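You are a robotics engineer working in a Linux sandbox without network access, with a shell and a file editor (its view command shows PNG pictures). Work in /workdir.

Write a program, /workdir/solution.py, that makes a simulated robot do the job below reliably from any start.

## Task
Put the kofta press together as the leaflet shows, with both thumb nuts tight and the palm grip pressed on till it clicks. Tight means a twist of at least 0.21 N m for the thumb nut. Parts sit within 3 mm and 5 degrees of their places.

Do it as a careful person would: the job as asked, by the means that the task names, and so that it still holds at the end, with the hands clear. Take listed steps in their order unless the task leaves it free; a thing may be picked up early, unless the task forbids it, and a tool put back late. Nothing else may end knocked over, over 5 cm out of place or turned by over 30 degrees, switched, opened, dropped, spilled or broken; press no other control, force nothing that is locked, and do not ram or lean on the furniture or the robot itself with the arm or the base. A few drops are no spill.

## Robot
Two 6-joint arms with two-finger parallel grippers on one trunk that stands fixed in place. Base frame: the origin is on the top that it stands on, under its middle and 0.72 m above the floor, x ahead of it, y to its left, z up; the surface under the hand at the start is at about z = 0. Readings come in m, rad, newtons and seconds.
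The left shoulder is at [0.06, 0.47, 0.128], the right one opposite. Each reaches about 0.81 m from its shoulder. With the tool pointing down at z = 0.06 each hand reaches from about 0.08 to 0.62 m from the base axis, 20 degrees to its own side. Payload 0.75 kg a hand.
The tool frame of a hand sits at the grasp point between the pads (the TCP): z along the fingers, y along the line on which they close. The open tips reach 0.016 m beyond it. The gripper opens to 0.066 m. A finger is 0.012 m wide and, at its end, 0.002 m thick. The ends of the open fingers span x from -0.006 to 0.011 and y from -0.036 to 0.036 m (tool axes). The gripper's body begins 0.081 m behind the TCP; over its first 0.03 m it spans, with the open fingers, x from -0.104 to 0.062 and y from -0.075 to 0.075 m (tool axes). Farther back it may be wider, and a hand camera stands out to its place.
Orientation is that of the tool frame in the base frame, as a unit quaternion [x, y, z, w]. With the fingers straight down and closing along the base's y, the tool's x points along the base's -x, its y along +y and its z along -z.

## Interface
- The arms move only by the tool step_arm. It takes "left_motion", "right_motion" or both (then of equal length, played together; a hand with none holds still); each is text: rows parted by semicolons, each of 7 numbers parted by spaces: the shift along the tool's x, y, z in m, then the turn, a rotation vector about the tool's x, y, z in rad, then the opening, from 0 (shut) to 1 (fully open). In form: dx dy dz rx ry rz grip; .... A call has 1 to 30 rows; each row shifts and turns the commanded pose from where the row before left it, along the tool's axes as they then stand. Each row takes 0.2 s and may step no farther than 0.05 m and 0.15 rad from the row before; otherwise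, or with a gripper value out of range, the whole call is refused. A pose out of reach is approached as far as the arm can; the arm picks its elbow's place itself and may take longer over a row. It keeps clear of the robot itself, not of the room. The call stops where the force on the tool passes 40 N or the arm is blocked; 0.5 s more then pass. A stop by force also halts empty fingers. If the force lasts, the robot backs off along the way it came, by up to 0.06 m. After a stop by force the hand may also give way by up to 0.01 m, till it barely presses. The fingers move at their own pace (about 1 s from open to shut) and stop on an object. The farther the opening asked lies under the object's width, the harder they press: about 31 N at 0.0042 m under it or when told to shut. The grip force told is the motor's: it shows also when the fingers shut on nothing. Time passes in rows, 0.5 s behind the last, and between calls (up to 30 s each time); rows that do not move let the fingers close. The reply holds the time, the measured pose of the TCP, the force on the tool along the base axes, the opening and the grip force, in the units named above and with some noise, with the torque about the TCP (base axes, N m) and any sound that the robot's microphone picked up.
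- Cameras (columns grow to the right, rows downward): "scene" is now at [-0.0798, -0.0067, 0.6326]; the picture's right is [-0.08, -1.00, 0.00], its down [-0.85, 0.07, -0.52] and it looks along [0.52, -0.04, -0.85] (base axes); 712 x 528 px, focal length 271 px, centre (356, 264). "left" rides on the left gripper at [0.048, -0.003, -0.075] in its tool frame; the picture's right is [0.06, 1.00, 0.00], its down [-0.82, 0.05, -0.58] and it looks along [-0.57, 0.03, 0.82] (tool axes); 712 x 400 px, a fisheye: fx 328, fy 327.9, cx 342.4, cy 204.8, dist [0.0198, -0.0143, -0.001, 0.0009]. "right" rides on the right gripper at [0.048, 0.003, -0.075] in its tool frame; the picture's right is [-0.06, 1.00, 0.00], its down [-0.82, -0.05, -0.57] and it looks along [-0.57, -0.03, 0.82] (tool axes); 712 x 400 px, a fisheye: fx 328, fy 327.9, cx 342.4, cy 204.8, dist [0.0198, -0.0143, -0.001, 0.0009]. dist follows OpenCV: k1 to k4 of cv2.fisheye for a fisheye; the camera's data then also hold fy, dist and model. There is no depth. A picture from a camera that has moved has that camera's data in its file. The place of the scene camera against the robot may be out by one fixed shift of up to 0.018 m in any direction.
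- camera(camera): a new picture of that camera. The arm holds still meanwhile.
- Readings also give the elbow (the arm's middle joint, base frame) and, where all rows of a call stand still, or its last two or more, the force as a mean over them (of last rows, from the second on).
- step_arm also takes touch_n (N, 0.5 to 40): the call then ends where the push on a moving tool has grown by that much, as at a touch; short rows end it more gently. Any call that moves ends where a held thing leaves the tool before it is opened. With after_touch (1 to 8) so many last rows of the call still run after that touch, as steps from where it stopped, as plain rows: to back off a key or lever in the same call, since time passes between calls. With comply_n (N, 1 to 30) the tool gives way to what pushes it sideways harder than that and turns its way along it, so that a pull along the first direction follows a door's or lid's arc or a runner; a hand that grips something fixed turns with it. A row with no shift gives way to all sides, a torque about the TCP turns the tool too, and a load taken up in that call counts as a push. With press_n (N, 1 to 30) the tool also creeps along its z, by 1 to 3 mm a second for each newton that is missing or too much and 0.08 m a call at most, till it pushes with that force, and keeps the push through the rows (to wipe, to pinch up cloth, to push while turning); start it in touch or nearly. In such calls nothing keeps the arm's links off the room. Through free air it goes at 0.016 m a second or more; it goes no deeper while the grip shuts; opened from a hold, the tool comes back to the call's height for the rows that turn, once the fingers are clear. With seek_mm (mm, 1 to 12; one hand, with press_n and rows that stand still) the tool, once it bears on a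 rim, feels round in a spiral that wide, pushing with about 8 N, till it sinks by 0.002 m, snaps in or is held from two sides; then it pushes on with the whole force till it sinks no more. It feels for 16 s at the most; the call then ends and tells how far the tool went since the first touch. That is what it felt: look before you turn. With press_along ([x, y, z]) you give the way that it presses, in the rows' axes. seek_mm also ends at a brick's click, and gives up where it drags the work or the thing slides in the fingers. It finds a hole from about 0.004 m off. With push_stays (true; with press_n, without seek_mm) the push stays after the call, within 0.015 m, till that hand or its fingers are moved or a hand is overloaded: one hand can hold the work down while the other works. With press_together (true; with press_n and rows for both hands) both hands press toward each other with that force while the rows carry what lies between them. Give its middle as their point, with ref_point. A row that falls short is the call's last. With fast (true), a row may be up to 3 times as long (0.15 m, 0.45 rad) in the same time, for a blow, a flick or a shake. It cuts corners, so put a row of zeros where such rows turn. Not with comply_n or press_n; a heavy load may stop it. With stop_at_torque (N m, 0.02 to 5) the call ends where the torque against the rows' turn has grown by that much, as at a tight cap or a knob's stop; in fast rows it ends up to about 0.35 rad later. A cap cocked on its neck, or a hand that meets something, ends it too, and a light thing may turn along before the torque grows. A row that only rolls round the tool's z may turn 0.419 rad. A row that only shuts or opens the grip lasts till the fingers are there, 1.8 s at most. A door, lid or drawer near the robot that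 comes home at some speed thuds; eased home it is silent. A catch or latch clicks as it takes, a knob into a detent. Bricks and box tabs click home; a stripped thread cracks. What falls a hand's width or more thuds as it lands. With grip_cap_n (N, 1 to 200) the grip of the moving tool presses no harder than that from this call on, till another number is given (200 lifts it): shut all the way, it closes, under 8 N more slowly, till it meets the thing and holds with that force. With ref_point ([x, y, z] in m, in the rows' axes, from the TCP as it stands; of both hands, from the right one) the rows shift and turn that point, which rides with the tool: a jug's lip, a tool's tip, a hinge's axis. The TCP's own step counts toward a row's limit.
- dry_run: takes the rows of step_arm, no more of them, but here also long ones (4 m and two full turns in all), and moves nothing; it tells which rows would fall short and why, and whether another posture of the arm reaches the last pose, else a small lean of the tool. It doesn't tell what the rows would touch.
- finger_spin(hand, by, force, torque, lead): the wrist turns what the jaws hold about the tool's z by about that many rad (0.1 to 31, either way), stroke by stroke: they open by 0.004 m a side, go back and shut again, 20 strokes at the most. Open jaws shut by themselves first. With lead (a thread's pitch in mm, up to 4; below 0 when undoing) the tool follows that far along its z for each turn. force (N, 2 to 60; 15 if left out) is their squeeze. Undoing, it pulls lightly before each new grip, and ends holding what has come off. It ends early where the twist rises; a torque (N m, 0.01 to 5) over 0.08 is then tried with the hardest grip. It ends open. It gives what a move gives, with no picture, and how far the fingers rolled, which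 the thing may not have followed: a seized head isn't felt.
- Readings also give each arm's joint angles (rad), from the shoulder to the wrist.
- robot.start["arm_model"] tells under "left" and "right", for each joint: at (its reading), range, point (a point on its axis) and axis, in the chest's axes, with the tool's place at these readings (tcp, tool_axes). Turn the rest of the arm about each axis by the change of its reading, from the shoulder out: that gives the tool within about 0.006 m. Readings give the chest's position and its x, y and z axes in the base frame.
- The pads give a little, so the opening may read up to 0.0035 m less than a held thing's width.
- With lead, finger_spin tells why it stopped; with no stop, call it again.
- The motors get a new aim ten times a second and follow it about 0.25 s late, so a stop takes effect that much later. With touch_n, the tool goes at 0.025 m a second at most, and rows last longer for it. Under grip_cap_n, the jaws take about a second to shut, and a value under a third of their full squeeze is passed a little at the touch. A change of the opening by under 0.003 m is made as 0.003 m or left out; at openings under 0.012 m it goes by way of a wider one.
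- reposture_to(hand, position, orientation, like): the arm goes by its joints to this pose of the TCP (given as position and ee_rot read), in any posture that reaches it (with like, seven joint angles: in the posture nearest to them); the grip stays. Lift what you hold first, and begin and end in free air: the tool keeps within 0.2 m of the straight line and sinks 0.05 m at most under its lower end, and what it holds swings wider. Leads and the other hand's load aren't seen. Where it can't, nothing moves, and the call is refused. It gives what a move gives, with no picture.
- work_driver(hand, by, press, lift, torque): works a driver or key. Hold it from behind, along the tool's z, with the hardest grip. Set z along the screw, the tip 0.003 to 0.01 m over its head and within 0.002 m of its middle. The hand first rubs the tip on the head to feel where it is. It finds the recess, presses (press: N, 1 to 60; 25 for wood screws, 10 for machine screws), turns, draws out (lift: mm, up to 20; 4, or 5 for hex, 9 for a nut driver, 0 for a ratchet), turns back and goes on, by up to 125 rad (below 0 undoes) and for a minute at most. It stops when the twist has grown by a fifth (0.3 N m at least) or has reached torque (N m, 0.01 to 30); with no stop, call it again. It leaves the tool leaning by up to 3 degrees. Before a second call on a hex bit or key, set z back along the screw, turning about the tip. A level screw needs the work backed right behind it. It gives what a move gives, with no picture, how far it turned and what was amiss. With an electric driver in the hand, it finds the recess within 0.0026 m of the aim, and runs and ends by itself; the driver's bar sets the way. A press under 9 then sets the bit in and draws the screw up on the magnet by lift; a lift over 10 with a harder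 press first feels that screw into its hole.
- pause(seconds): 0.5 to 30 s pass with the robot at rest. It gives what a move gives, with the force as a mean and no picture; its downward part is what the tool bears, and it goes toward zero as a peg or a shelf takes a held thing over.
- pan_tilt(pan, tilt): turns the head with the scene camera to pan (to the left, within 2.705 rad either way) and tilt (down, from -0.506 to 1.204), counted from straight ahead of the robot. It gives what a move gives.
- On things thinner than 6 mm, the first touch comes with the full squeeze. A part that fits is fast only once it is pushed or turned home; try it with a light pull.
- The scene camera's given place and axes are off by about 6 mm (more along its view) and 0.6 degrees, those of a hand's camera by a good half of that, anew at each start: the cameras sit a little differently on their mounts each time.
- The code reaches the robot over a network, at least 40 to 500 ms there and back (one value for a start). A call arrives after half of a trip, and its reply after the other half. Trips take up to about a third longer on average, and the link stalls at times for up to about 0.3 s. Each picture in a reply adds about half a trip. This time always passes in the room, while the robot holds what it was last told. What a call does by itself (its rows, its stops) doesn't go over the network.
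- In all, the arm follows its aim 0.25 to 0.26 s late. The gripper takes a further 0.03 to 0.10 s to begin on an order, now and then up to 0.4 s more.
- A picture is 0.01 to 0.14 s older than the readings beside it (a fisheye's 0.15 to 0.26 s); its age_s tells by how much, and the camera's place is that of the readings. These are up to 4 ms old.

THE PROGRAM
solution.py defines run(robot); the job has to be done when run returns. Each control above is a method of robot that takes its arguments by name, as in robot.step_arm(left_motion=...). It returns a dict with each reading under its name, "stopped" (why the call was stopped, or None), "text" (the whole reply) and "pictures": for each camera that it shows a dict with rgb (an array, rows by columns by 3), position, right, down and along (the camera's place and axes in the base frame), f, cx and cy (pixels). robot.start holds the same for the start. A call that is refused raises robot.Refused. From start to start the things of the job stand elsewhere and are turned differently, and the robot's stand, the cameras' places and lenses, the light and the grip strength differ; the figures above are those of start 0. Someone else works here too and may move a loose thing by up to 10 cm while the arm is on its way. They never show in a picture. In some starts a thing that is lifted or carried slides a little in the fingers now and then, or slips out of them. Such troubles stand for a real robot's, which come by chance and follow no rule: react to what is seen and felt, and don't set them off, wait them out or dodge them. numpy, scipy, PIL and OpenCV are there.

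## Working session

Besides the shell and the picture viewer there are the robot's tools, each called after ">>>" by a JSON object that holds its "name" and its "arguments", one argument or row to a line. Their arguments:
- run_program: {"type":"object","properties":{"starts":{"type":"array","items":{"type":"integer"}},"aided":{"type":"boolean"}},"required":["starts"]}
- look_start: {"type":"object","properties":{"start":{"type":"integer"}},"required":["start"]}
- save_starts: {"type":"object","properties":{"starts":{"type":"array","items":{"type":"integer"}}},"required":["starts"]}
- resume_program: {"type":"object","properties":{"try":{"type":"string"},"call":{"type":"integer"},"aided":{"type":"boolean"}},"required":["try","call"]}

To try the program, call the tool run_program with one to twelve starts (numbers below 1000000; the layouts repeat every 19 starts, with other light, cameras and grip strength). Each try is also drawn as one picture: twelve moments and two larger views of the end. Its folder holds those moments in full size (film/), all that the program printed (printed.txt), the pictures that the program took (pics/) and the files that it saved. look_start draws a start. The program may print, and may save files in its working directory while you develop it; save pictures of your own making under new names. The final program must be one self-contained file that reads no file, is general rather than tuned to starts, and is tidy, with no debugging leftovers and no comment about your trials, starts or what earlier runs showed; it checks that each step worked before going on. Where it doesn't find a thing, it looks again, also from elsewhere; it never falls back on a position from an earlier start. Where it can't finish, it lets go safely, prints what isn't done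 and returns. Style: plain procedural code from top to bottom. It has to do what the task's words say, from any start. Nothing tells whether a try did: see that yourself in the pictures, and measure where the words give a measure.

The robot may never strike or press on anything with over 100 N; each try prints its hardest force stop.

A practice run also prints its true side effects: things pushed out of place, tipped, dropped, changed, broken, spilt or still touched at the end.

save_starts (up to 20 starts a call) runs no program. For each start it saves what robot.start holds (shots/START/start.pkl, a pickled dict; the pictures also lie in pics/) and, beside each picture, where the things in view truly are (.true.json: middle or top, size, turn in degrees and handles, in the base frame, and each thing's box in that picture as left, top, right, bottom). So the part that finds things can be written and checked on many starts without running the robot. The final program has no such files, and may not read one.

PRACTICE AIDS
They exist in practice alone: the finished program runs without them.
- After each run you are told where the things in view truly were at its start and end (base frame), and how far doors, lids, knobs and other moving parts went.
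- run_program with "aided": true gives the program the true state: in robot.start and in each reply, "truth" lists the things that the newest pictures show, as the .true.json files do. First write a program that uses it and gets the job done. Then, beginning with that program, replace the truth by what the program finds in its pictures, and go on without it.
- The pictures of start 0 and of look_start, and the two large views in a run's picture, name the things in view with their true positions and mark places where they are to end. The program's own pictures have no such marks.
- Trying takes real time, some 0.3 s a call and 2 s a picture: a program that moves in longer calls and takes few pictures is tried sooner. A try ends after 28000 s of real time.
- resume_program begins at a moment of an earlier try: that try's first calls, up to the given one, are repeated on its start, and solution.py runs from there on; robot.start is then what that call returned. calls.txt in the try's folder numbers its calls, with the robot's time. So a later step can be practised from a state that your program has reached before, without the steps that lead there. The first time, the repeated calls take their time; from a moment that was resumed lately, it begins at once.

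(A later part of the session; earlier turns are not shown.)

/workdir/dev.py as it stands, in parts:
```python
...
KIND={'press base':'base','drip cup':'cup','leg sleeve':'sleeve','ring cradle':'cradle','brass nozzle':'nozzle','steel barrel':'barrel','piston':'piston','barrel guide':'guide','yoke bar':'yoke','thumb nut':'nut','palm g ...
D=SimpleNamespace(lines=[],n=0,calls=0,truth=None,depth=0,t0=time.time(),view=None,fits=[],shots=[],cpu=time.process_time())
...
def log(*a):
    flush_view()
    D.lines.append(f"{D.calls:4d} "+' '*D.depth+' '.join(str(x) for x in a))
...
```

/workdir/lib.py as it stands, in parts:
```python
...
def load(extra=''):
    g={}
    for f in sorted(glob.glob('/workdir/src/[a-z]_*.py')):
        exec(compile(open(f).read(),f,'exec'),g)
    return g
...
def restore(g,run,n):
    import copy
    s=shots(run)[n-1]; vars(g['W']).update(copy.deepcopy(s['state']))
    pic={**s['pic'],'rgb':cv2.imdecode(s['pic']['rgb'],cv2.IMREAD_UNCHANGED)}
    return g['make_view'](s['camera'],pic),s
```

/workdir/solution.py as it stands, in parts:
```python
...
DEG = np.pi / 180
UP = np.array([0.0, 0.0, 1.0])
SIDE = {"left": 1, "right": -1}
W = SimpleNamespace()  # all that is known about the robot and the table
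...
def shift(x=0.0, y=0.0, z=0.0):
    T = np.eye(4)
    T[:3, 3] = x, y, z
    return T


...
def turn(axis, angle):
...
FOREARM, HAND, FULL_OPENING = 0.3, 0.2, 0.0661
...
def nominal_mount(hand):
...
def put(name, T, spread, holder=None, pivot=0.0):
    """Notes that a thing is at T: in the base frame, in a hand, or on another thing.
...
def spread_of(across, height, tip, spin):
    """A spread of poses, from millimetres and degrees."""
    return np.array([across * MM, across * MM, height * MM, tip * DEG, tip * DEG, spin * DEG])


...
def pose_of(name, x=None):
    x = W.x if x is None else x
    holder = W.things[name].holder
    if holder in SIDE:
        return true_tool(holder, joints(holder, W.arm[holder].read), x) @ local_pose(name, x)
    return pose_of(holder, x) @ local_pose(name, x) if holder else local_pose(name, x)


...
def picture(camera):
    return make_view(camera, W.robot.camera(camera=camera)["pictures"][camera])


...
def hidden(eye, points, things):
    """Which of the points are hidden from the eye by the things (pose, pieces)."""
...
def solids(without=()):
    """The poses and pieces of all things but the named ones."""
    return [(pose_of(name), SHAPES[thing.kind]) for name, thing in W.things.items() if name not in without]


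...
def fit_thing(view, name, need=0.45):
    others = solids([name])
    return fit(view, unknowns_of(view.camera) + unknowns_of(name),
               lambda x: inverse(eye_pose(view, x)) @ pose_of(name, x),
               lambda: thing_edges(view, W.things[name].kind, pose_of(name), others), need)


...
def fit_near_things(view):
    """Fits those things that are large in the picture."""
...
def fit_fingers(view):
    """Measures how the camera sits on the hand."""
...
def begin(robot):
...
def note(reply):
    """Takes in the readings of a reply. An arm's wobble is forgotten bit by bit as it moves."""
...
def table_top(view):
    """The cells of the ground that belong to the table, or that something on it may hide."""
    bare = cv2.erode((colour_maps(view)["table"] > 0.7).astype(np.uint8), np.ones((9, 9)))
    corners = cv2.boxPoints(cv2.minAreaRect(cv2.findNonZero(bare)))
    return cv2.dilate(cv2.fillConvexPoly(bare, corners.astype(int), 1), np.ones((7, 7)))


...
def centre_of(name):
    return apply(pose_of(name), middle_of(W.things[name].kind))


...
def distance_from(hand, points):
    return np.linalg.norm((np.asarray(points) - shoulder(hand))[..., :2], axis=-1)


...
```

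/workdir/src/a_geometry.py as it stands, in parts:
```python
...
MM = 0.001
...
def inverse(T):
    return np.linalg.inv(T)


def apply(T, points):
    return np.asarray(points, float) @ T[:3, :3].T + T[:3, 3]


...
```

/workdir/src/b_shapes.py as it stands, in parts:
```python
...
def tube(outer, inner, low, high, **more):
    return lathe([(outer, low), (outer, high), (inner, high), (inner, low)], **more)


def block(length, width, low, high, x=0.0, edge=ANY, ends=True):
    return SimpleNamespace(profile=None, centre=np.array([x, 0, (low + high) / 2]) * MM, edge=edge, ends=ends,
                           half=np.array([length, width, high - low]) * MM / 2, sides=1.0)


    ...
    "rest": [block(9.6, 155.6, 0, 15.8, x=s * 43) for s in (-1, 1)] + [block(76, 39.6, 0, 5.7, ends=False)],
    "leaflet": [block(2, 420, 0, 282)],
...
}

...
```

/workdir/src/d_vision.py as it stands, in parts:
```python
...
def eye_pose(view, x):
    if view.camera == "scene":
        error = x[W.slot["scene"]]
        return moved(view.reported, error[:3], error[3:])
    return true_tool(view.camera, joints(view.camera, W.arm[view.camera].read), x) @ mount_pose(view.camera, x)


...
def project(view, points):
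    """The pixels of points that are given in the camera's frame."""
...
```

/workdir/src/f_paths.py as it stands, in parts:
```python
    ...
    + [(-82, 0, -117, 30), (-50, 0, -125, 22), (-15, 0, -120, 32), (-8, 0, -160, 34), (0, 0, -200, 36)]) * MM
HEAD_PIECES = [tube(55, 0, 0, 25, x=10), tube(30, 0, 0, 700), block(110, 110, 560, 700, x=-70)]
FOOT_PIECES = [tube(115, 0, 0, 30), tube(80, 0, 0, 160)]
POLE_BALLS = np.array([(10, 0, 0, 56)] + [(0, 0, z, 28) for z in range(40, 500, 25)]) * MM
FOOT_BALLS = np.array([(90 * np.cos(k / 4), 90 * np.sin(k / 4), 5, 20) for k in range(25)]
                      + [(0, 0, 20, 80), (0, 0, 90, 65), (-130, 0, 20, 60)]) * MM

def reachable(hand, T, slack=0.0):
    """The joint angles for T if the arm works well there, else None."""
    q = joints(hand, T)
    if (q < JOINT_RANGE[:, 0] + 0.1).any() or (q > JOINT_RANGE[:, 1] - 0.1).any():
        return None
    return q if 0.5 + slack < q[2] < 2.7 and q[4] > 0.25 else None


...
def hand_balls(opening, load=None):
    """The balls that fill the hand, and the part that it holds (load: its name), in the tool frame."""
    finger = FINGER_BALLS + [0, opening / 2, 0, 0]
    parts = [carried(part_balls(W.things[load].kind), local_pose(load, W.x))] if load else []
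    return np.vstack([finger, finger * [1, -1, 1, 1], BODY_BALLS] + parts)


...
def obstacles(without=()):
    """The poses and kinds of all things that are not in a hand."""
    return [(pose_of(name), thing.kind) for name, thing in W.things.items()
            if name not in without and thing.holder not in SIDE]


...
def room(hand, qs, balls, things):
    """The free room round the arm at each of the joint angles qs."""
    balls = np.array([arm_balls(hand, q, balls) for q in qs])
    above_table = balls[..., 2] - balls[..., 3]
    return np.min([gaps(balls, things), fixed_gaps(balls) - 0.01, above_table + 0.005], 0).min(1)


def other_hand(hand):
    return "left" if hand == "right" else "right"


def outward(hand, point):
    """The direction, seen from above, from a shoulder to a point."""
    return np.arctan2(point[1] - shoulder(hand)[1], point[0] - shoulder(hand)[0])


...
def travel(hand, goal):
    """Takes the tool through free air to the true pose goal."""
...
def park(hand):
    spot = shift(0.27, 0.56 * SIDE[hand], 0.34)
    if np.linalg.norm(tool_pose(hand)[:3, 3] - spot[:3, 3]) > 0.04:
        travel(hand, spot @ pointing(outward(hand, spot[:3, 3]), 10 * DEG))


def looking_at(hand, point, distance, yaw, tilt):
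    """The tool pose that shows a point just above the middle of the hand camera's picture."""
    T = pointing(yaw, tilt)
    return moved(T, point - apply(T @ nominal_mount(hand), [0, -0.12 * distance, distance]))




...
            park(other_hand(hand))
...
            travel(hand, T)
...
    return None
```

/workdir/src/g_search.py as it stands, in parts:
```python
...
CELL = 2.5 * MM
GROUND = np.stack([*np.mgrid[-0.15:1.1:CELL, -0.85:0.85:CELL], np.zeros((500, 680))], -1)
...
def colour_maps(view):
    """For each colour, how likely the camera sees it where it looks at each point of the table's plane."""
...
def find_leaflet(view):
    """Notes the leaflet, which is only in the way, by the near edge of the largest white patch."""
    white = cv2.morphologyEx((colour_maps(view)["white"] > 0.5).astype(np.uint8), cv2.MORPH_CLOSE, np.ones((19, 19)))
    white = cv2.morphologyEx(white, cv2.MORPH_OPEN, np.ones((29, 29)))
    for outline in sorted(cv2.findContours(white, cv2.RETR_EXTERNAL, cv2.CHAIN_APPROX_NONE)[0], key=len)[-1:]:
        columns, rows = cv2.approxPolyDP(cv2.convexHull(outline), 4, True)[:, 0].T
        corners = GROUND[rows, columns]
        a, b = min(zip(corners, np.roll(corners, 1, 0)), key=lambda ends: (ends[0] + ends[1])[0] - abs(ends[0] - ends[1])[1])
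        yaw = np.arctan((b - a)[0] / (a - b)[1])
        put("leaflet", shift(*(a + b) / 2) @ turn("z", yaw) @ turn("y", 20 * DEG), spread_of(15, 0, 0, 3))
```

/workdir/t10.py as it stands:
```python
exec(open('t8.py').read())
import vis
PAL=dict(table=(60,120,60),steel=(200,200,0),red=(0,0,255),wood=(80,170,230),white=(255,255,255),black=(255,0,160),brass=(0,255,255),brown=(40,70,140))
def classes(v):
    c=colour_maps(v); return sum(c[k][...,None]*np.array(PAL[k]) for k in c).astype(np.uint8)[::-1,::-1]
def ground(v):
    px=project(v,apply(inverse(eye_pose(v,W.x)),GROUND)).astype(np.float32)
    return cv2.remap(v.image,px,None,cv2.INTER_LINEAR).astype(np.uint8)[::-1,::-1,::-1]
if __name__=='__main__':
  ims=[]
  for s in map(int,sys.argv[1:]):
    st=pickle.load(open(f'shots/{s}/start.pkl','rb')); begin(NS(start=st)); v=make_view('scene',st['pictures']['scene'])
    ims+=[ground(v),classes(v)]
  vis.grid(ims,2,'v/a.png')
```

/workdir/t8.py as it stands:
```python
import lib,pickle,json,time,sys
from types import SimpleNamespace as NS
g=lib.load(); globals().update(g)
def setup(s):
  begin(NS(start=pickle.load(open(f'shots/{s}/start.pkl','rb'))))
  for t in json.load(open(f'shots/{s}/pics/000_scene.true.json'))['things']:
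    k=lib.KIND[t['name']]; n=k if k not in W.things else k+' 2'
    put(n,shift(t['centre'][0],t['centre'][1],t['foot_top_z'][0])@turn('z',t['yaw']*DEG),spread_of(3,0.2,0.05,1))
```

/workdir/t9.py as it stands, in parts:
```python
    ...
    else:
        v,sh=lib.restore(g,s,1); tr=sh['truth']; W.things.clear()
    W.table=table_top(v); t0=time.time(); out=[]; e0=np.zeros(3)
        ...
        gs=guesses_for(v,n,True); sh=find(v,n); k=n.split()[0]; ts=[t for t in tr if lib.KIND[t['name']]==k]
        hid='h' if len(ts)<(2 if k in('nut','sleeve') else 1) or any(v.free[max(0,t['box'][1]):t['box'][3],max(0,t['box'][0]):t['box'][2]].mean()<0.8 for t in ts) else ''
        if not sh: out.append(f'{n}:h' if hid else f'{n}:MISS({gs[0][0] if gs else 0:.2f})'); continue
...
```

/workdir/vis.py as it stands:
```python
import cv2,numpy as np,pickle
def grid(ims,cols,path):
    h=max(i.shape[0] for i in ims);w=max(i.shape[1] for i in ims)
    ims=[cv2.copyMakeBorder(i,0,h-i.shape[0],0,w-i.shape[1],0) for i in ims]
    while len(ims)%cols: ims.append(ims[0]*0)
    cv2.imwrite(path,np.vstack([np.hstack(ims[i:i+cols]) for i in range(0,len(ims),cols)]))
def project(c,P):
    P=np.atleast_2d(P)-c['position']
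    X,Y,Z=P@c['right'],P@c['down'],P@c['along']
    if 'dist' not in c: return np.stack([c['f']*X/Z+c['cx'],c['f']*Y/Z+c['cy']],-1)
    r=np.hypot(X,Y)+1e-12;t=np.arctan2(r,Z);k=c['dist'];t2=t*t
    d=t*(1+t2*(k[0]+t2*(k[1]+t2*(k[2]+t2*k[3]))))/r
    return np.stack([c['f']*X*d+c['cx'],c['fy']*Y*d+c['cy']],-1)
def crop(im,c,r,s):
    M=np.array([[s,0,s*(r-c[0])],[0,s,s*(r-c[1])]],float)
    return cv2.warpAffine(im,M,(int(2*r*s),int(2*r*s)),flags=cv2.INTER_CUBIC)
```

```bash
cd /workdir; python - <<'E'
p='src/b_shapes.py'; s=open(p).read()
s=s.replace('''    "leaflet": [block(2, 420, 0, 282)],
''','''    "leaflet": [block(2, 420, 0, 282)],
    "unseen": [block(900, 1400, 0, 195, x=400)],
''')
open(p,'w').write(s)
p='src/f_paths.py'; s=open(p).read()
s+='''

def visit(hands, point, distances, angles, without=()):
    """Takes a picture of a point from the first free viewpoint among the angles (yaw, tilt). None if there is none."""
    for (yaw, tilt), hand, distance in itertools.product(angles, hands, distances):
        T = looking_at(hand, point, distance, outward(hand, point) + yaw * DEG, tilt * DEG)
        q, eye = reachable(hand, T), (T @ nominal_mount(hand))[:3, 3]
        if q is not None and room(hand, [q], hand_balls(FULL_OPENING), obstacles())[0] > 0.04 and (
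                not hidden(eye, point[None], solids(without))[0]):
            park(other_hand(hand))
            W.arm[hand].grip = FULL_OPENING
            travel(hand, T)
            return picture(hand)
    return None
'''
open(p,'w').write(s)
E
cat > x2.py <<'E'
def run(robot):
    begin(robot)
    put("unseen", np.eye(4), np.zeros(6))
    for hand in SIDE: park(hand)
    del W.things["unseen"]
    note(W.robot.pan_tilt(pan=0.0, tilt=1.0))
    view=picture('scene'); W.table=table_top(view)
    for t in D.truth:
        k=KIND[t['name']]; n=k if k not in W.things else k+' 2'
        if k=='leaflet': put(n,shift(t['centre'][0],t['centre'][1],0)@turn('z',(t['yaw']+90)*DEG)@shift(-0.096)@turn('y',20*DEG),spread_of(3,0.2,0.05,1))
        else: put(n,shift(t['centre'][0],t['centre'][1],t['foot_top_z'][0])@turn('z',t['yaw']*DEG),spread_of(6,0.2,0.05,1))
    fit_thing(view,'base')
    for hand in SIDE:
        for yaw, tilt in ((0, 10), (45, 10), (-45, 10), (0, 35)):
            view=visit([hand],pose_of('base')[:3,3]+UP*0.05,(0.34,0.4),[(yaw,tilt+m) for m in (0,10,20)],list(W.things))
            if view:
                fit_fingers(view)
                if fit_thing(view, "base", 0.55) >= 0.55: fit_near_things(view)
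    for n in sorted((n for n in PLACES if n in W.things),key=lambda n:centre_of(n)[1]):
        p=centre_of(n)
        view=visit(sorted(SIDE,key=lambda h:abs(distance_from(h,p)-0.4)),p,(0.22,0.28),[(y,t) for y in (0,40,-40,80,-80) for t in (0,20,40,-15)],[n])
        log('INSPECT',n,D.n if view else None)
        if view: fit_thing(view,'base'); fit_thing(view,n,0.6)
def survey(): pass
E
cat > xb.py <<'E'
import glob,sys
open('/workdir/solution.py','w').write(''.join(open(f).read() for f in sorted(glob.glob('/workdir/src/[a-z]_*.py')))+'\n'+open(sys.argv[1]).read()+open('/workdir/dev.py').read())
E
python xb.py x2.py; python -m py_compile solution.py && echo ok
```

```text
ok
```

>>> {"name": "run_program", "arguments": {
  "starts": [20,21,25,27,29,31,32,33],
  "aided": true
}}

```text
start 20: the program ran to its end; ended at 176 s after 54 calls; force stops 0; side effects: none; picture: runs/016_start20/film.png
truly, at the start (base frame, m): press base middle [0.412, -0.152, 0.096], turned -174.0 degrees; drip cup middle [0.214, -0.02, 0.01], turned -141.0 degrees; leg sleeve middle [0.318, 0.143, 0.025], turned 138.0 degrees; leg sleeve middle [0.354, 0.084, 0.025], turned -133.0 degrees; ring cradle middle [0.376, 0.288, 0.02], turned -77.0 degrees; brass nozzle middle [0.203, 0.296, 0.035], turned -133.0 degrees; steel barrel middle [0.244, 0.084, 0.04], turned 171.0 degrees; piston middle [0.225, -0.281, 0.066], turned -179.0 degrees; barrel guide middle [0.441, -0.294, 0.009], turned -26.0 degrees; yoke bar middle [0.464, 0.308, 0.02], turned -77.0 degrees; thumb nut middle [0.225, -0.156, 0.007], turned 79.0 degrees; thumb nut middle [0.296, 0.023, 0.007], turned 87.0 degrees; palm grip middle [0.028, -0.24, 0.014], turned -34.0 degrees; wooden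 rest middle [0.415, 0.297, 0.008], turned -77.0 degrees; drying board middle [0.188, 0.288, 0.022], turned -120.0 degrees; leaflet middle [0.624, 0.28, 0.133], turned -89.0 degrees
truly, at the end (base frame, m): press base middle [0.412, -0.152, 0.096], turned -174.0 degrees; drip cup middle [0.214, -0.02, 0.01], turned -141.0 degrees; leg sleeve middle [0.318, 0.143, 0.025], turned 138.0 degrees; leg sleeve middle [0.354, 0.084, 0.025], turned -133.0 degrees; ring cradle middle [0.376, 0.288, 0.02], turned -77.0 degrees; brass nozzle middle [0.203, 0.296, 0.035], turned -133.0 degrees; steel barrel middle [0.244, 0.084, 0.04], turned 171.0 degrees; piston middle [0.225, -0.281, 0.066], turned -179.0 degrees; barrel guide middle [0.441, -0.294, 0.009], turned -26.0 degrees; yoke bar middle [0.464, 0.308, 0.02], turned -77.0 degrees; thumb nut middle [0.225, -0.156, 0.007], turned 79.0 degrees; thumb nut middle [0.296, 0.023, 0.007], turned 87.0 degrees; palm grip middle [0.028, -0.24, 0.014], turned -34.0 degrees; wooden rest middle [0.415, 0.297, 0.008], turned -77.0 degrees; leaflet middle [0.624, 0.28, 0.133], turned -89.0 degrees; drying board middle [0.188, 0.288, 0.022], turned -120.0 degrees

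start 21: the program ran to its end; ended at 172 s after 55 calls; force stops 0; side effects: none; picture: runs/016_start21/film.png
truly, at the start (base frame, m): press base middle [0.286, -0.105, 0.096], turned 93.0 degrees; drip cup middle [0.449, 0.084, 0.01], turned 179.0 degrees; leg sleeve middle [0.055, 0.202, 0.025], turned -92.0 degrees; leg sleeve middle [0.414, -0.034, 0.025], turned -115.0 degrees; ring cradle middle [0.256, 0.248, 0.02], turned -71.0 degrees; brass nozzle middle [0.358, 0.077, 0.022], turned 81.0 degrees; steel barrel middle [0.167, -0.128, 0.04], turned -152.0 degrees; piston middle [0.498, -0.068, 0.066], turned 67.0 degrees; barrel guide middle [0.148, -0.343, 0.009], turned 7.0 degrees; yoke bar middle [0.341, 0.277, 0.02], turned -71.0 degrees; thumb nut middle [0.283, 0.088, 0.007], turned 68.0 degrees; thumb nut middle [0.336, -0.283, 0.007], turned -177.0 degrees; palm grip middle [0.153, -0.265, 0.014], turned -104.0 degrees; wooden rest middle [0.294, 0.261, 0.008], turned -71.0 degrees; leaflet middle [0.616, 0.245, 0.133], turned -88.0 degrees; drying board middle [0.108, 0.232, 0.022], turned -76.0 degrees
truly, at the end (base frame, m): press base middle [0.286, -0.105, 0.096], turned 93.0 degrees; drip cup middle [0.449, 0.084, 0.01], turned 179.0 degrees; leg sleeve middle [0.055, 0.202, 0.025], turned -92.0 degrees; leg sleeve middle [0.414, -0.034, 0.025], turned -115.0 degrees; ring cradle middle [0.256, 0.248, 0.02], turned -71.0 degrees; brass nozzle middle [0.358, 0.077, 0.022], turned 81.0 degrees; steel barrel middle [0.167, -0.128, 0.04], turned -152.0 degrees; piston middle [0.498, -0.068, 0.066], turned 67.0 degrees; barrel guide middle [0.148, -0.343, 0.009], turned 7.0 degrees; yoke bar middle [0.341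, 0.277, 0.02], turned -71.0 degrees; thumb nut middle [0.283, 0.088, 0.007], turned 68.0 degrees; thumb nut middle [0.336, -0.283, 0.007], turned -177.0 degrees; palm grip middle [0.153, -0.265, 0.014], turned -104.0 degrees; wooden rest middle [0.294, 0.261, 0.008], turned -71.0 degrees; drying board middle [0.108, 0.232, 0.022], turned -76.0 degrees; leaflet middle [0.616, 0.245, 0.133], turned -88.0 degrees

start 25: the program ran to its end; ended at 156 s after 56 calls; force stops 0; side effects: none; picture: runs/016_start25/film.png
truly, at the start (base frame, m): press base middle [0.545, 0.024, 0.096], turned 173.0 degrees; drip cup middle [0.242, -0.098, 0.01], turned 129.0 degrees; leg sleeve middle [0.362, 0.029, 0.025], turned 8.0 degrees; leg sleeve middle [0.595, 0.297, 0.025], turned -141.0 degrees; ring cradle middle [0.425, 0.292, 0.02], turned -88.0 degrees; brass nozzle middle [0.424, 0.448, 0.022], turned 4.0 degrees; steel barrel middle [0.263, 0.156, 0.04], turned 73.0 degrees; piston middle [0.431, -0.1, 0.066], turned -13.0 degrees; barrel guide middle [0.367, -0.249, 0.009], turned 162.0 degrees; yoke bar middle [0.515, 0.295, 0.02], turned -88.0 degrees; thumb nut middle [0.508, -0.248, 0.007], turned -78.0 degrees; thumb nut middle [0.44, -0.165, 0.007], turned -50.0 degrees; palm grip middle [0.304, 0.036, 0.014], turned -13.0 degrees; drying board middle [0.325, 0.34, 0.022], turned -90.0 degrees; wooden rest middle [0.465, 0.293, 0.008], turned -88.0 degrees; leaflet middle [0.727, 0.355, 0.133], turned -91.0 degrees
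truly, at the end (base frame, m): press base middle [0.545, 0.024, 0.096], turned 173.0 degrees; drip cup middle [0.242, -0.098, 0.01], turned 129.0 degrees; leg sleeve middle [0.362, 0.029, 0.025], turned 8.0 degrees; leg sleeve middle [0.595, 0.297, 0.025], turned -141.0 degrees; ring cradle middle [0.425, 0.292, 0.02], turned -88.0 degrees; brass nozzle middle [0.424, 0.448, 0.022], turned 4.0 degrees; steel barrel middle [0.263, 0.156, 0.04], turned 73.0 degrees; piston middle [0.431, -0.1, 0.066], turned -13.0 degrees; barrel guide middle [0.367, -0.249, 0.009], turned 162.0 degrees; yoke bar middle [0.515, 0.295, 0.02], turned -88.0 degrees; thumb nut middle [0.508, -0.248, 0.007], turned -78.0 degrees; thumb nut middle [0.44, -0.165, 0.007], turned -50.0 degrees; palm grip middle [0.304, 0.036, 0.014], turned -13.0 degrees; drying board middle [0.325, 0.34, 0.022], turned -90.0 degrees; wooden rest middle [0.465, 0.293, 0.008], turned -88.0 degrees; leaflet middle [0.727, 0.355, 0.133], turned -91.0 degrees

start 27: the program ran to its end; ended at 178 s after 58 calls; force stops 0; side effects: none; picture: runs/016_start27/film.png
truly, at the start (base frame, m): press base middle [0.322, 0.005, 0.096], turned 141.0 degrees; drip cup middle [0.215, -0.171, 0.01], turned -30.0 degrees; leg sleeve middle [0.244, 0.365, 0.025], turned 119.0 degrees; leg sleeve middle [0.44, 0.136, 0.025], turned -24.0 degrees; ring cradle middle [0.289, 0.242, 0.02], turned -83.0 degrees; brass nozzle middle [0.058, 0.15, 0.022], turned -102.0 degrees; steel barrel middle [0.137, 0.04, 0.04], turned -158.0 degrees; piston middle [0.087, -0.168, 0.066], turned -15.0 degrees; barrel guide middle [0.228, -0.482, 0.009], turned 78.0 degrees; yoke bar middle [0.379, 0.253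, 0.02], turned -83.0 degrees; thumb nut middle [0.342, -0.323, 0.007], turned -174.0 degrees; thumb nut middle [0.291, -0.14, 0.007], turned 52.0 degrees; palm grip middle [0.082, -0.331, 0.014], turned -34.0 degrees; wooden rest middle [0.329, 0.247, 0.008], turned -83.0 degrees; drying board middle [0.093, 0.238, 0.022], turned -62.0 degrees; leaflet middle [0.576, 0.257, 0.133], turned -89.0 degrees
truly, at the end (base frame, m): press base middle [0.322, 0.005, 0.096], turned 141.0 degrees; drip cup middle [0.215, -0.171, 0.01], turned -30.0 degrees; leg sleeve middle [0.244, 0.365, 0.025], turned 119.0 degrees; leg sleeve middle [0.44, 0.136, 0.025], turned -24.0 degrees; ring cradle middle [0.289, 0.242, 0.02], turned -83.0 degrees; brass nozzle middle [0.058, 0.15, 0.022], turned -102.0 degrees; steel barrel middle [0.137, 0.04, 0.04], turned -158.0 degrees; piston middle [0.087, -0.168, 0.066], turned -15.0 degrees; barrel guide middle [0.228, -0.482, 0.009], turned 78.0 degrees; yoke bar middle [0.379, 0.253, 0.02], turned -83.0 degrees; thumb nut middle [0.342, -0.323, 0.007], turned -174.0 degrees; thumb nut middle [0.291, -0.14, 0.007], turned 52.0 degrees; palm grip middle [0.082, -0.331, 0.014], turned -34.0 degrees; drying board middle [0.093, 0.238, 0.022], turned -62.0 degrees; wooden rest middle [0.329, 0.247, 0.008], turned -83.0 degrees; leaflet middle [0.576, 0.257, 0.133], turned -89.0 degrees

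start 29: the program ran to its end; ended at 193 s after 59 calls; force stops 0; side effects: none; picture: runs/016_start29/film.png
truly, at the start (base frame, m): press base middle [0.361, -0.095, 0.096], turned 52.0 degrees; drip cup middle [0.326, -0.512, 0.01], turned -161.0 degrees; leg sleeve middle [0.485, 0.296, 0.025], turned -110.0 degrees; leg sleeve middle [0.597, -0.034, 0.025], turned 169.0 degrees; ring cradle middle [0.351, 0.156, 0.02], turned -97.0 degrees; brass nozzle middle [0.123, 0.045, 0.022], turned -41.0 degrees; steel barrel middle [0.58, -0.126, 0.04], turned 65.0 degrees; piston middle [0.618, -0.211, 0.066], turned -121.0 degrees; barrel guide middle [0.526, -0.542, 0.009], turned 60.0 degrees; yoke bar middle [0.44, 0.145, 0.02], turned -97.0 degrees; thumb nut middle [0.536, -0.243, 0.007], turned 19.0 degrees; thumb nut middle [0.227, -0.357, 0.007], turned -134.0 degrees; palm grip middle [0.546, 0.096, 0.014], turned 108.0 degrees; wooden rest middle [0.391, 0.151, 0.008], turned -97.0 degrees; drying board middle [0.2, 0.17, 0.022], turned -88.0 degrees; leaflet middle [0.726, 0.194, 0.133], turned -91.0 degrees
truly, at the end (base frame, m): press base middle [0.361, -0.095, 0.096], turned 52.0 degrees; drip cup middle [0.326, -0.512, 0.01], turned -161.0 degrees; leg sleeve middle [0.485, 0.296, 0.025], turned -110.0 degrees; leg sleeve middle [0.597, -0.034, 0.025], turned 169.0 degrees; ring cradle middle [0.351, 0.156, 0.02], turned -97.0 degrees; brass nozzle middle [0.123, 0.045, 0.022], turned -41.0 degrees; steel barrel middle [0.58, -0.126, 0.04], turned 65.0 degrees; piston middle [0.618, -0.211, 0.066], turned -121.0 degrees; barrel guide middle [0.526, -0.542, 0.009], turned 60.0 degrees; yoke bar middle [0.44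, 0.145, 0.02], turned -97.0 degrees; thumb nut middle [0.536, -0.243, 0.007], turned 19.0 degrees; thumb nut middle [0.227, -0.357, 0.007], turned -134.0 degrees; palm grip middle [0.546, 0.096, 0.014], turned 108.0 degrees; wooden rest middle [0.391, 0.151, 0.008], turned -97.0 degrees; drying board middle [0.2, 0.17, 0.022], turned -88.0 degrees; leaflet middle [0.726, 0.194, 0.133], turned -91.0 degrees

start 31: the program ran to its end; ended at 162 s after 54 calls; force stops 0; side effects: none; picture: runs/016_start31/film.png
truly, at the start (base frame, m): press base middle [0.298, 0.121, 0.096], turned 102.0 degrees; drip cup middle [0.671, 0.031, 0.01], turned 133.0 degrees; leg sleeve middle [0.254, 0.395, 0.025], turned 93.0 degrees; leg sleeve middle [0.417, 0.279, 0.009], turned 85.0 degrees; ring cradle middle [0.447, 0.394, 0.02], turned -85.0 degrees; brass nozzle middle [0.283, 0.52, 0.022], turned -148.0 degrees; steel barrel middle [0.371, -0.079, 0.04], turned 69.0 degrees; piston middle [0.275, -0.223, 0.066], turned -101.0 degrees; barrel guide middle [0.417, -0.23, 0.009], turned -51.0 degrees; yoke bar middle [0.537, 0.401, 0.02], turned -85.0 degrees; thumb nut middle [0.531, 0.079, 0.007], turned 98.0 degrees; thumb nut middle [0.463, -0.008, 0.007], turned -43.0 degrees; palm grip middle [0.512, -0.125, 0.014], turned -3.0 degrees; drying board middle [0.336, 0.384, 0.022], turned -90.0 degrees; wooden rest middle [0.487, 0.397, 0.008], turned -85.0 degrees
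truly, at the end (base frame, m): press base middle [0.298, 0.121, 0.096], turned 102.0 degrees; drip cup middle [0.671, 0.031, 0.01], turned 133.0 degrees; leg sleeve middle [0.254, 0.395, 0.025], turned 93.0 degrees; leg sleeve middle [0.417, 0.279, 0.009], turned 85.0 degrees; ring cradle middle [0.447, 0.394, 0.02], turned -85.0 degrees; brass nozzle middle [0.283, 0.52, 0.022], turned -148.0 degrees; steel barrel middle [0.371, -0.079, 0.04], turned 69.0 degrees; piston middle [0.275, -0.223, 0.066], turned -101.0 degrees; barrel guide middle [0.417, -0.23, 0.009], turned -51.0 degrees; yoke bar middle [0.537, 0.401, 0.02], turned -85.0 degrees; thumb nut middle [0.531, 0.079, 0.007], turned 98.0 degrees; thumb nut middle [0.463, -0.008, 0.007], turned -43.0 degrees; palm grip middle [0.512, -0.125, 0.014], turned -3.0 degrees; drying board middle [0.336, 0.384, 0.022], turned -90.0 degrees; wooden rest middle [0.487, 0.397, 0.008], turned -85.0 degrees

start 32: the program ran to its end; ended at 155 s after 54 calls; force stops 0; side effects: none; picture: runs/016_start32/film.png
truly, at the start (base frame, m): press base middle [0.347, -0.136, 0.096], turned 132.0 degrees; drip cup middle [0.232, -0.473, 0.01], turned 159.0 degrees; leg sleeve middle [0.263, 0.17, 0.009], turned -93.0 degrees; leg sleeve middle [0.321, 0.335, 0.009], turned 9.0 degrees; ring cradle middle [0.45, 0.192, 0.02], turned -76.0 degrees; brass nozzle middle [0.223, 0.134, 0.022], turned -93.0 degrees; steel barrel middle [0.264, -0.354, 0.04], turned 147.0 degrees; piston middle [0.471, -0.348, 0.066], turned 17.0 degrees; barrel guide middle [0.4, -0.574, 0.009], turned -134.0 degrees; yoke bar middle [0.537, 0.214, 0.02], turned -76.0 degrees; thumb nut middle [0.499, -0.225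, 0.007], turned 105.0 degrees; thumb nut middle [0.522, -0.043, 0.007], turned -173.0 degrees; palm grip middle [0.619, -0.092, 0.014], turned 95.0 degrees; drying board middle [0.335, 0.185, 0.022], turned -88.0 degrees; wooden rest middle [0.489, 0.202, 0.008], turned -76.0 degrees; leaflet middle [0.713, 0.181, 0.133], turned -89.0 degrees
truly, at the end (base frame, m): press base middle [0.347, -0.136, 0.096], turned 132.0 degrees; drip cup middle [0.232, -0.473, 0.01], turned 159.0 degrees; leg sleeve middle [0.263, 0.17, 0.009], turned -93.0 degrees; leg sleeve middle [0.321, 0.335, 0.009], turned 9.0 degrees; ring cradle middle [0.45, 0.192, 0.02], turned -76.0 degrees; brass nozzle middle [0.223, 0.134, 0.022], turned -93.0 degrees; steel barrel middle [0.264, -0.354, 0.04], turned 147.0 degrees; piston middle [0.471, -0.348, 0.066], turned 17.0 degrees; barrel guide middle [0.4, -0.574, 0.009], turned -134.0 degrees; yoke bar middle [0.537, 0.214, 0.02], turned -76.0 degrees; thumb nut middle [0.499, -0.225, 0.007], turned 105.0 degrees; thumb nut middle [0.522, -0.043, 0.007], turned -173.0 degrees; palm grip middle [0.619, -0.092, 0.014], turned 95.0 degrees; drying board middle [0.335, 0.185, 0.022], turned -88.0 degrees; wooden rest middle [0.489, 0.202, 0.008], turned -76.0 degrees

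start 33: the program ran to its end; ended at 208 s after 63 calls; force stops 0; side effects: none; picture: runs/016_start33/film.png
truly, at the start (base frame, m): press base middle [0.373, 0.043, 0.096], turned 105.0 degrees; drip cup middle [0.216, -0.122, 0.01], turned 136.0 degrees; leg sleeve middle [0.412, 0.388, 0.025], turned -139.0 degrees; leg sleeve middle [0.108, 0.074, 0.037], turned 134.0 degrees; ring cradle middle [0.267, 0.248, 0.02], turned -98.0 degrees; brass nozzle middle [0.038, 0.221, 0.021], turned 87.0 degrees; steel barrel middle [0.531, -0.071, 0.04], turned 134.0 degrees; piston middle [0.194, -0.224, 0.066], turned 5.0 degrees; barrel guide middle [0.299, -0.388, 0.009], turned 101.0 degrees; yoke bar middle [0.356, 0.236, 0.02], turned -98.0 degrees; thumb nut middle [0.256, -0.315, 0.007], turned 127.0 degrees; thumb nut middle [0.157, 0.008, 0.007], turned -3.0 degrees; palm grip middle [0.481, -0.237, 0.014], turned 99.0 degrees; wooden rest middle [0.307, 0.243, 0.008], turned -98.0 degrees; drying board middle [0.102, 0.185, 0.022], turned -108.0 degrees; leaflet middle [0.616, 0.218, 0.133], turned -94.0 degrees
truly, at the end (base frame, m): press base middle [0.373, 0.043, 0.096], turned 105.0 degrees; drip cup middle [0.216, -0.122, 0.01], turned 136.0 degrees; leg sleeve middle [0.412, 0.388, 0.025], turned -139.0 degrees; leg sleeve middle [0.108, 0.074, 0.037], turned 134.0 degrees; ring cradle middle [0.267, 0.248, 0.02], turned -98.0 degrees; brass nozzle middle [0.038, 0.221, 0.021], turned 87.0 degrees; steel barrel middle [0.531, -0.071, 0.04], turned 134.0 degrees; piston middle [0.194, -0.224, 0.066], turned 5.0 degrees; barrel guide middle [0.299, -0.388, 0.009], turned 101.0 degrees; yoke bar middle [0.356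, 0.236, 0.02], turned -98.0 degrees; thumb nut middle [0.256, -0.315, 0.007], turned 127.0 degrees; thumb nut middle [0.157, 0.008, 0.007], turned -3.0 degrees; palm grip middle [0.481, -0.237, 0.014], turned 99.0 degrees; wooden rest middle [0.307, 0.243, 0.008], turned -98.0 degrees; leaflet middle [0.616, 0.218, 0.133], turned -94.0 degrees; drying board middle [0.102, 0.185, 0.022], turned -108.0 degrees
```

```bash
cd /workdir; for r in runs/016*; do echo $r $(grep -c INSPECT $r/log.txt) $(grep -c "INSPECT.*None" $r/log.txt) $(tail -1 $r/log.txt) $(grep -E "Trouble|Error" $r/log.txt | tail -1); done
sed -i "s/hid='h' if len(ts)<(2 if k in('nut','sleeve') else 1) or any(v.free/hid='h' if len(ts)<(2 if k in('nut','sleeve') else 1) or any('box' in t and v.free/" t9.py
export OMP_NUM_THREADS=1; (python t9.py 012_start0 013_start4 013_start15 013_start16 016_start20 016_start21 > a.txt 2>&1 &  python t9.py 016_start{25,27,29,31,32,33} > b.txt 2>&1; wait); cat a.txt b.txt
```

```text
runs/016_start20 12 0 54 END cpu 12.85056135 real 139.9720368385315
runs/016_start21 12 0 55 END cpu 12.4262031 real 138.97939276695251
runs/016_start25 12 0 56 END cpu 13.388457553 real 128.08780026435852
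runs/016_start27 12 0 58 END cpu 13.066582437 real 142.69303727149963
runs/016_start29 12 0 59 END cpu 12.648970466 real 148.2074191570282
runs/016_start31 12 0 54 END cpu 12.554362273 real 129.80718994140625
runs/016_start32 12 0 54 END cpu 10.989395984 real 125.85117435455322
runs/016_start33 12 0 63 END cpu 13.039808012999998 real 160.46571969985962
012_start0 19s base:MISS(0.24) board:MISS(0.26) rest:MISS(0.35) cradle:MISS(0.60) yoke:MISS(0.57) nozzle:MISS(0.10) guide:MISS(0.35) piston:MISS(0.73) cup:BAD0.72/0.53[ 10 274 -1]t90 grip:BAD0.45/0.61[275 106  2]t48 nut:MISS(0.38) nut 2:MISS(0.38) sleeve:MISS(0.28) sleeve 2:MISS(0.28) barrel:BAD0.40/0.61[-94 277 -78]t0
013_start4 12s rest:FALSE cradle:MISS(0.53) nut 2:MISS(0.12) sleeve 2:BAD0.62/0.56[-261 -453 -15]t90
013_start15 12s base:MISS(0.19) rest:FALSE cradle:MISS(0.55) sleeve 2:BAD0.64/0.55[-170 -119  0]t0 barrel:BAD0.47/0.68[168 205  0]t0
013_start16 20s board:FALSE rest:FALSE cradle:MISS(0.57) piston:BAD0.81/0.56[ 76 -116 -53]t100 cup:MISS(0.63) nut 2:BAD0.88/0.90[-2 -2 0]t180 sleeve:BAD0.67/0.53[-158 -69  0]t0 sleeve 2:BAD0.67/0.51[-197 -78 -16]t90 barrel:BAD0.50/0.55[-210 129  0]t0
016_start20 9s cradle:MISS(0.55) nozzle:BAD0.86/0.81[ 6  6 -13]t0 cup:BAD0.68/0.54[332 100 15]t90 nut 2:MISS(0.13)
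016_start21 8s base:MISS(0.35) board:FALSE cradle:MISS(0.55) nut 2:BAD0.46/0.66[-435 418  8]t90 barrel:BAD0.58/0.67[520 213 -14]t90
016_start25 14s rest:FALSE cradle:MISS(0.57) cup:MISS(0.67) grip:BAD0.34/0.69[493 190  2]t48 sleeve 2:MISS(0.48)
016_start27 10s base:MISS(0.19) board:FALSE rest:FALSE cradle:MISS(0.56) barrel:BAD0.47/0.61[113 176  0]t0
016_start29 9s board:FALSE rest:FALSE cradle:MISS(0.52) nozzle:MISS(0.31)
016_start31 10s 
016_start32 11s board:FALSE rest:FALSE cradle:MISS(0.50) grip:BAD0.42/0.80[-20 12 -1]t0 nut:BAD0.89/0.84[-18 14 -1]t0 nut 2:BAD0.50/0.79[-18 13 -1]t0 sleeve 2:MISS(0.40) barrel:BAD0.56/0.66[385 397 -1]t0
016_start33 15s board:FALSE rest:FALSE cradle:MISS(0.54) nozzle:MISS(0.83) nut 2:BAD0.65/0.55[-143 216  0]t0 sleeve:BAD0.73/0.56[-224 -60 -12]t0 sleeve 2:BAD0.73/0.66[-145 -51 -12]t0
```

```bash
cd /workdir; python -c "
import cv2,vis
vis.grid([cv2.imread(f'v/s016_start{s}.png') for s in (21,33)],2,'v/a.png')"
```

```text
(no output)
```

View /workdir/v/a.png

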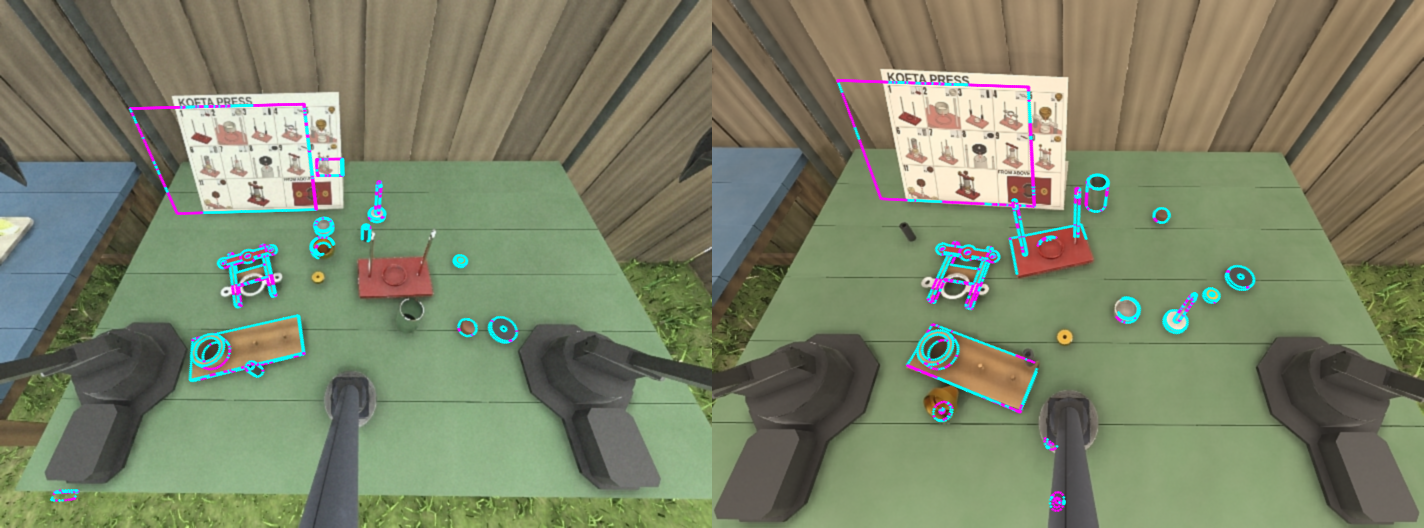

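```bash
cd /workdir; cat > t11.py <<'E'
__name__='x'
exec(open('t10.py').read())
ims=[]
for s in sys.argv[1:]:
    r,n=s.split(':'); v,sh=lib.restore(g,r,int(n)); ims+=[classes(v)]; print([t['name'] for t in sh['truth']], {h:W.arm[h].read[:3,3] for h in SIDE})
vis.grid(ims,2,'v/a.png')
E
python t11.py 016_start21:1 016_start33:1
```

```text
['press base', 'drip cup', 'leg sleeve', 'leg sleeve', 'ring cradle', 'brass nozzle', 'steel barrel', 'piston', 'barrel guide', 'yoke bar', 'thumb nut', 'thumb nut', 'palm grip', 'wooden rest'] {'left': array([0.2664, 0.5624, 0.3364]), 'right': array([ 0.2678, -0.5603,  0.339 ])}
['press base', 'drip cup', 'leg sleeve', 'leg sleeve', 'ring cradle', 'brass nozzle', 'steel barrel', 'piston', 'barrel guide', 'yoke bar', 'thumb nut', 'thumb nut', 'palm grip'] {'left': array([0.266 , 0.5615, 0.3371]), 'right': array([ 0.2672, -0.561 ,  0.3381])}
```

View /workdir/v/a.png

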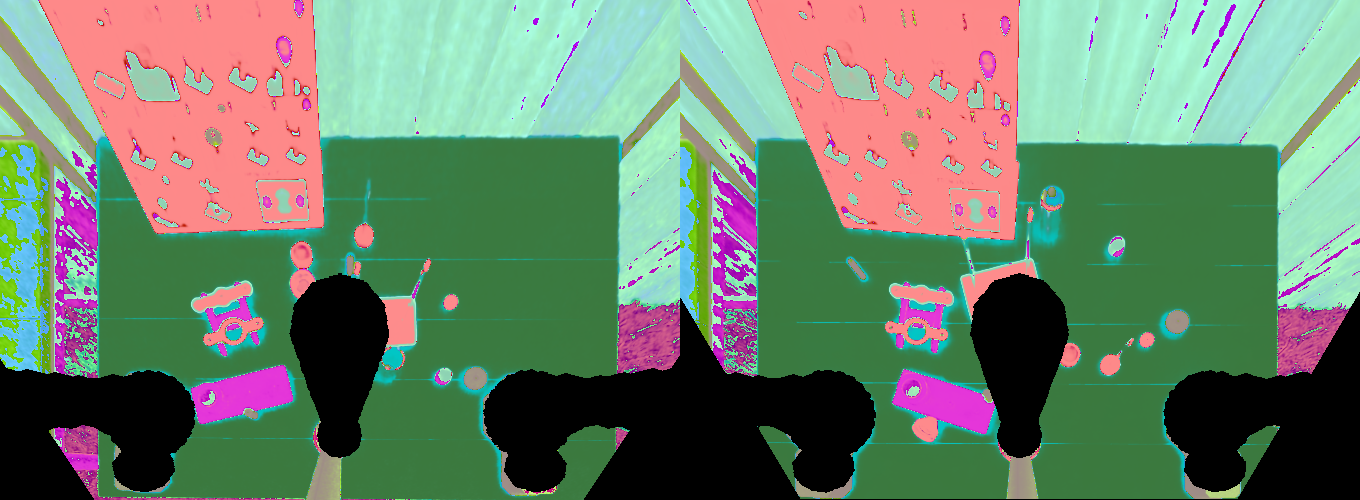

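```bash
cd /workdir; python - <<'E'
p='src/f_paths.py'; s=open(p).read()
s=s.replace("HEAD_PIECES = [tube(55, 0, 0, 25, x=10), tube(30, 0, 0, 700), block(110, 110, 560, 700, x=-70)]",
"HEAD_PIECES = [tube(55, 0, 0, 25, x=10), block(110, 110, 560, 700, x=-70)] + [\n    tube(35, 0, z, z + 150, x=-0.2 * z) for z in range(0, 600, 150)]")
s=s.replace("POLE_BALLS = np.array([(10, 0, 0, 56)] + [(0, 0, z, 28) for z in range(40, 500, 25)]) * MM","POLE_BALLS = np.array([(5, 0, 0, 64)] + [(-0.27 * z, 0, z, 32) for z in range(40, 400, 25)]) * MM")
s=s.replace("(-130, 0, 20, 60)","(-150, 0, 20, 75)")
open(p,'w').write(s)
p='src/g_search.py'; s=open(p).read()
s=s.replace('''    white = cv2.morphologyEx((colour_maps(view)["white"] > 0.5).astype(np.uint8), cv2.MORPH_CLOSE, np.ones((19, 19)))
    white = cv2.morphologyEx(white, cv2.MORPH_OPEN, np.ones((29, 29)))
    for outline in sorted(cv2.findContours(white, cv2.RETR_EXTERNAL, cv2.CHAIN_APPROX_NONE)[0], key=len)[-1:]:
''','''    def outlines(mask):
        return cv2.findContours(mask, cv2.RETR_EXTERNAL, cv2.CHAIN_APPROX_NONE)[0]

    white = cv2.morphologyEx((colour_maps(view)["white"] > 0.3).astype(np.uint8), cv2.MORPH_CLOSE, np.ones((9, 9)))
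    white = cv2.morphologyEx(cv2.fillPoly(white, outlines(white), 1), cv2.MORPH_OPEN, np.ones((29, 29)))
    for outline in sorted(outlines(white), key=len)[-1:]:
''')
open(p,'w').write(s)
s=open('t9.py').read()
s=s.replace("tr=sh['truth']; W.things.clear()","tr=json.load(open(f\"shots/{int(s.split('start')[1])%19}/pics/000_scene.true.json\"))['things']; W.things.clear()").replace("'box' in t and v.free","s.isdigit() and v.free")
open('t9.py','w').write(s)
s=open('t10.py').read()
s=s.replace("sum(c[k][...,None]*np.array(PAL[k]) for k in c)","np.array(list(PAL.values()))[np.argmax([c[k] for k in PAL],0)].__mul__((sum(c.values())>0)[...,None])")
open('t10.py','w').write(s)
E
cat > f9.sh <<'E'
export OMP_NUM_THREADS=1; (python t9.py 012_start0 013_start4 013_start15 013_start16 016_start20 016_start21 > a.txt 2>&1 &  python t9.py 016_start{25,27,29,31,32,33} > b.txt 2>&1; wait); cat a.txt b.txt
E
bash f9.sh
```

```text
012_start0 13s L[ 4. -3.]y1 base:MISS(0.13) board:MISS(0.26) rest:MISS(0.35) cradle:MISS(0.46) yoke:MISS(0.57) nozzle:MISS(0.10) guide:MISS(0.35) piston:MISS(0.76) cup:BAD0.75/0.53[-125 585  15]t90 grip:MISS(0.42) nut:MISS(0.21) nut 2:MISS(0.21) sleeve:MISS(0.28) sleeve 2:MISS(0.28) barrel:BAD0.46/0.58[ 21 733  0]t0
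013_start4 9s L[-1. 17.]y0 nozzle:BAD0.93/0.82[15 3 -1]t57
013_start15 7s L[-19.  -2.]y-1 barrel:BAD0.53/0.53[504 152  0]t0
013_start16 10s L[-23.   1.]y-1
016_start20 8s L[18. 14.]y0
016_start21 7s L[4. 9.]y-0 barrel:MISS(0.52)
016_start25 10s L[-11.  19.]y0
016_start27 8s L[-9. -5.]y-1
016_start29 8s L[16.  7.]y1 board:MISS(0.86) barrel:BAD0.47/0.63[-365 216 -15]t90
016_start31 10s L[ 4. -9.]y0
016_start32 8s L[4. 1.]y0 sleeve 2:MISS(0.33)
016_start33 9s L[-3.  0.]y1 nozzle:MISS(0.83)
```

```bash
cd /workdir; cat > t12.py <<'E'
__name__='x'
exec(open('t10.py').read())
ims=[]
for s in sys.argv[1:]:
    r,k=s.split(':'); v,sh=lib.restore(g,r,1); tr=json.load(open(f"shots/{int(r.split('start')[1])%19}/pics/000_scene.true.json"))['things']
    t=[t for t in tr if lib.KIND[t['name']]==k][-1]; c=project(v,apply(inverse(eye_pose(v,W.x)),t['centre']))
    e=v.reported[:3,3]; p=np.array(t['centre']); p=e+(p-e)*e[2]/(e[2]-p[2]); cell=((p-GROUND[0,0])[:2]/CELL)
    ims+=[np.vstack([vis.crop(v.image.astype(np.uint8)[:,:,::-1].copy(),c,35,2.4),vis.crop(classes(v).copy(),(679-cell[1],499-cell[0]),35,2.4)])]
vis.grid(ims,8,'v/a.png')
E
python t12.py 013_start15:barrel 016_start21:barrel 016_start29:barrel 016_start33:barrel 013_start4:nozzle 016_start33:nozzle 016_start32:sleeve 016_start29:board
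```

```text
(no output)
```

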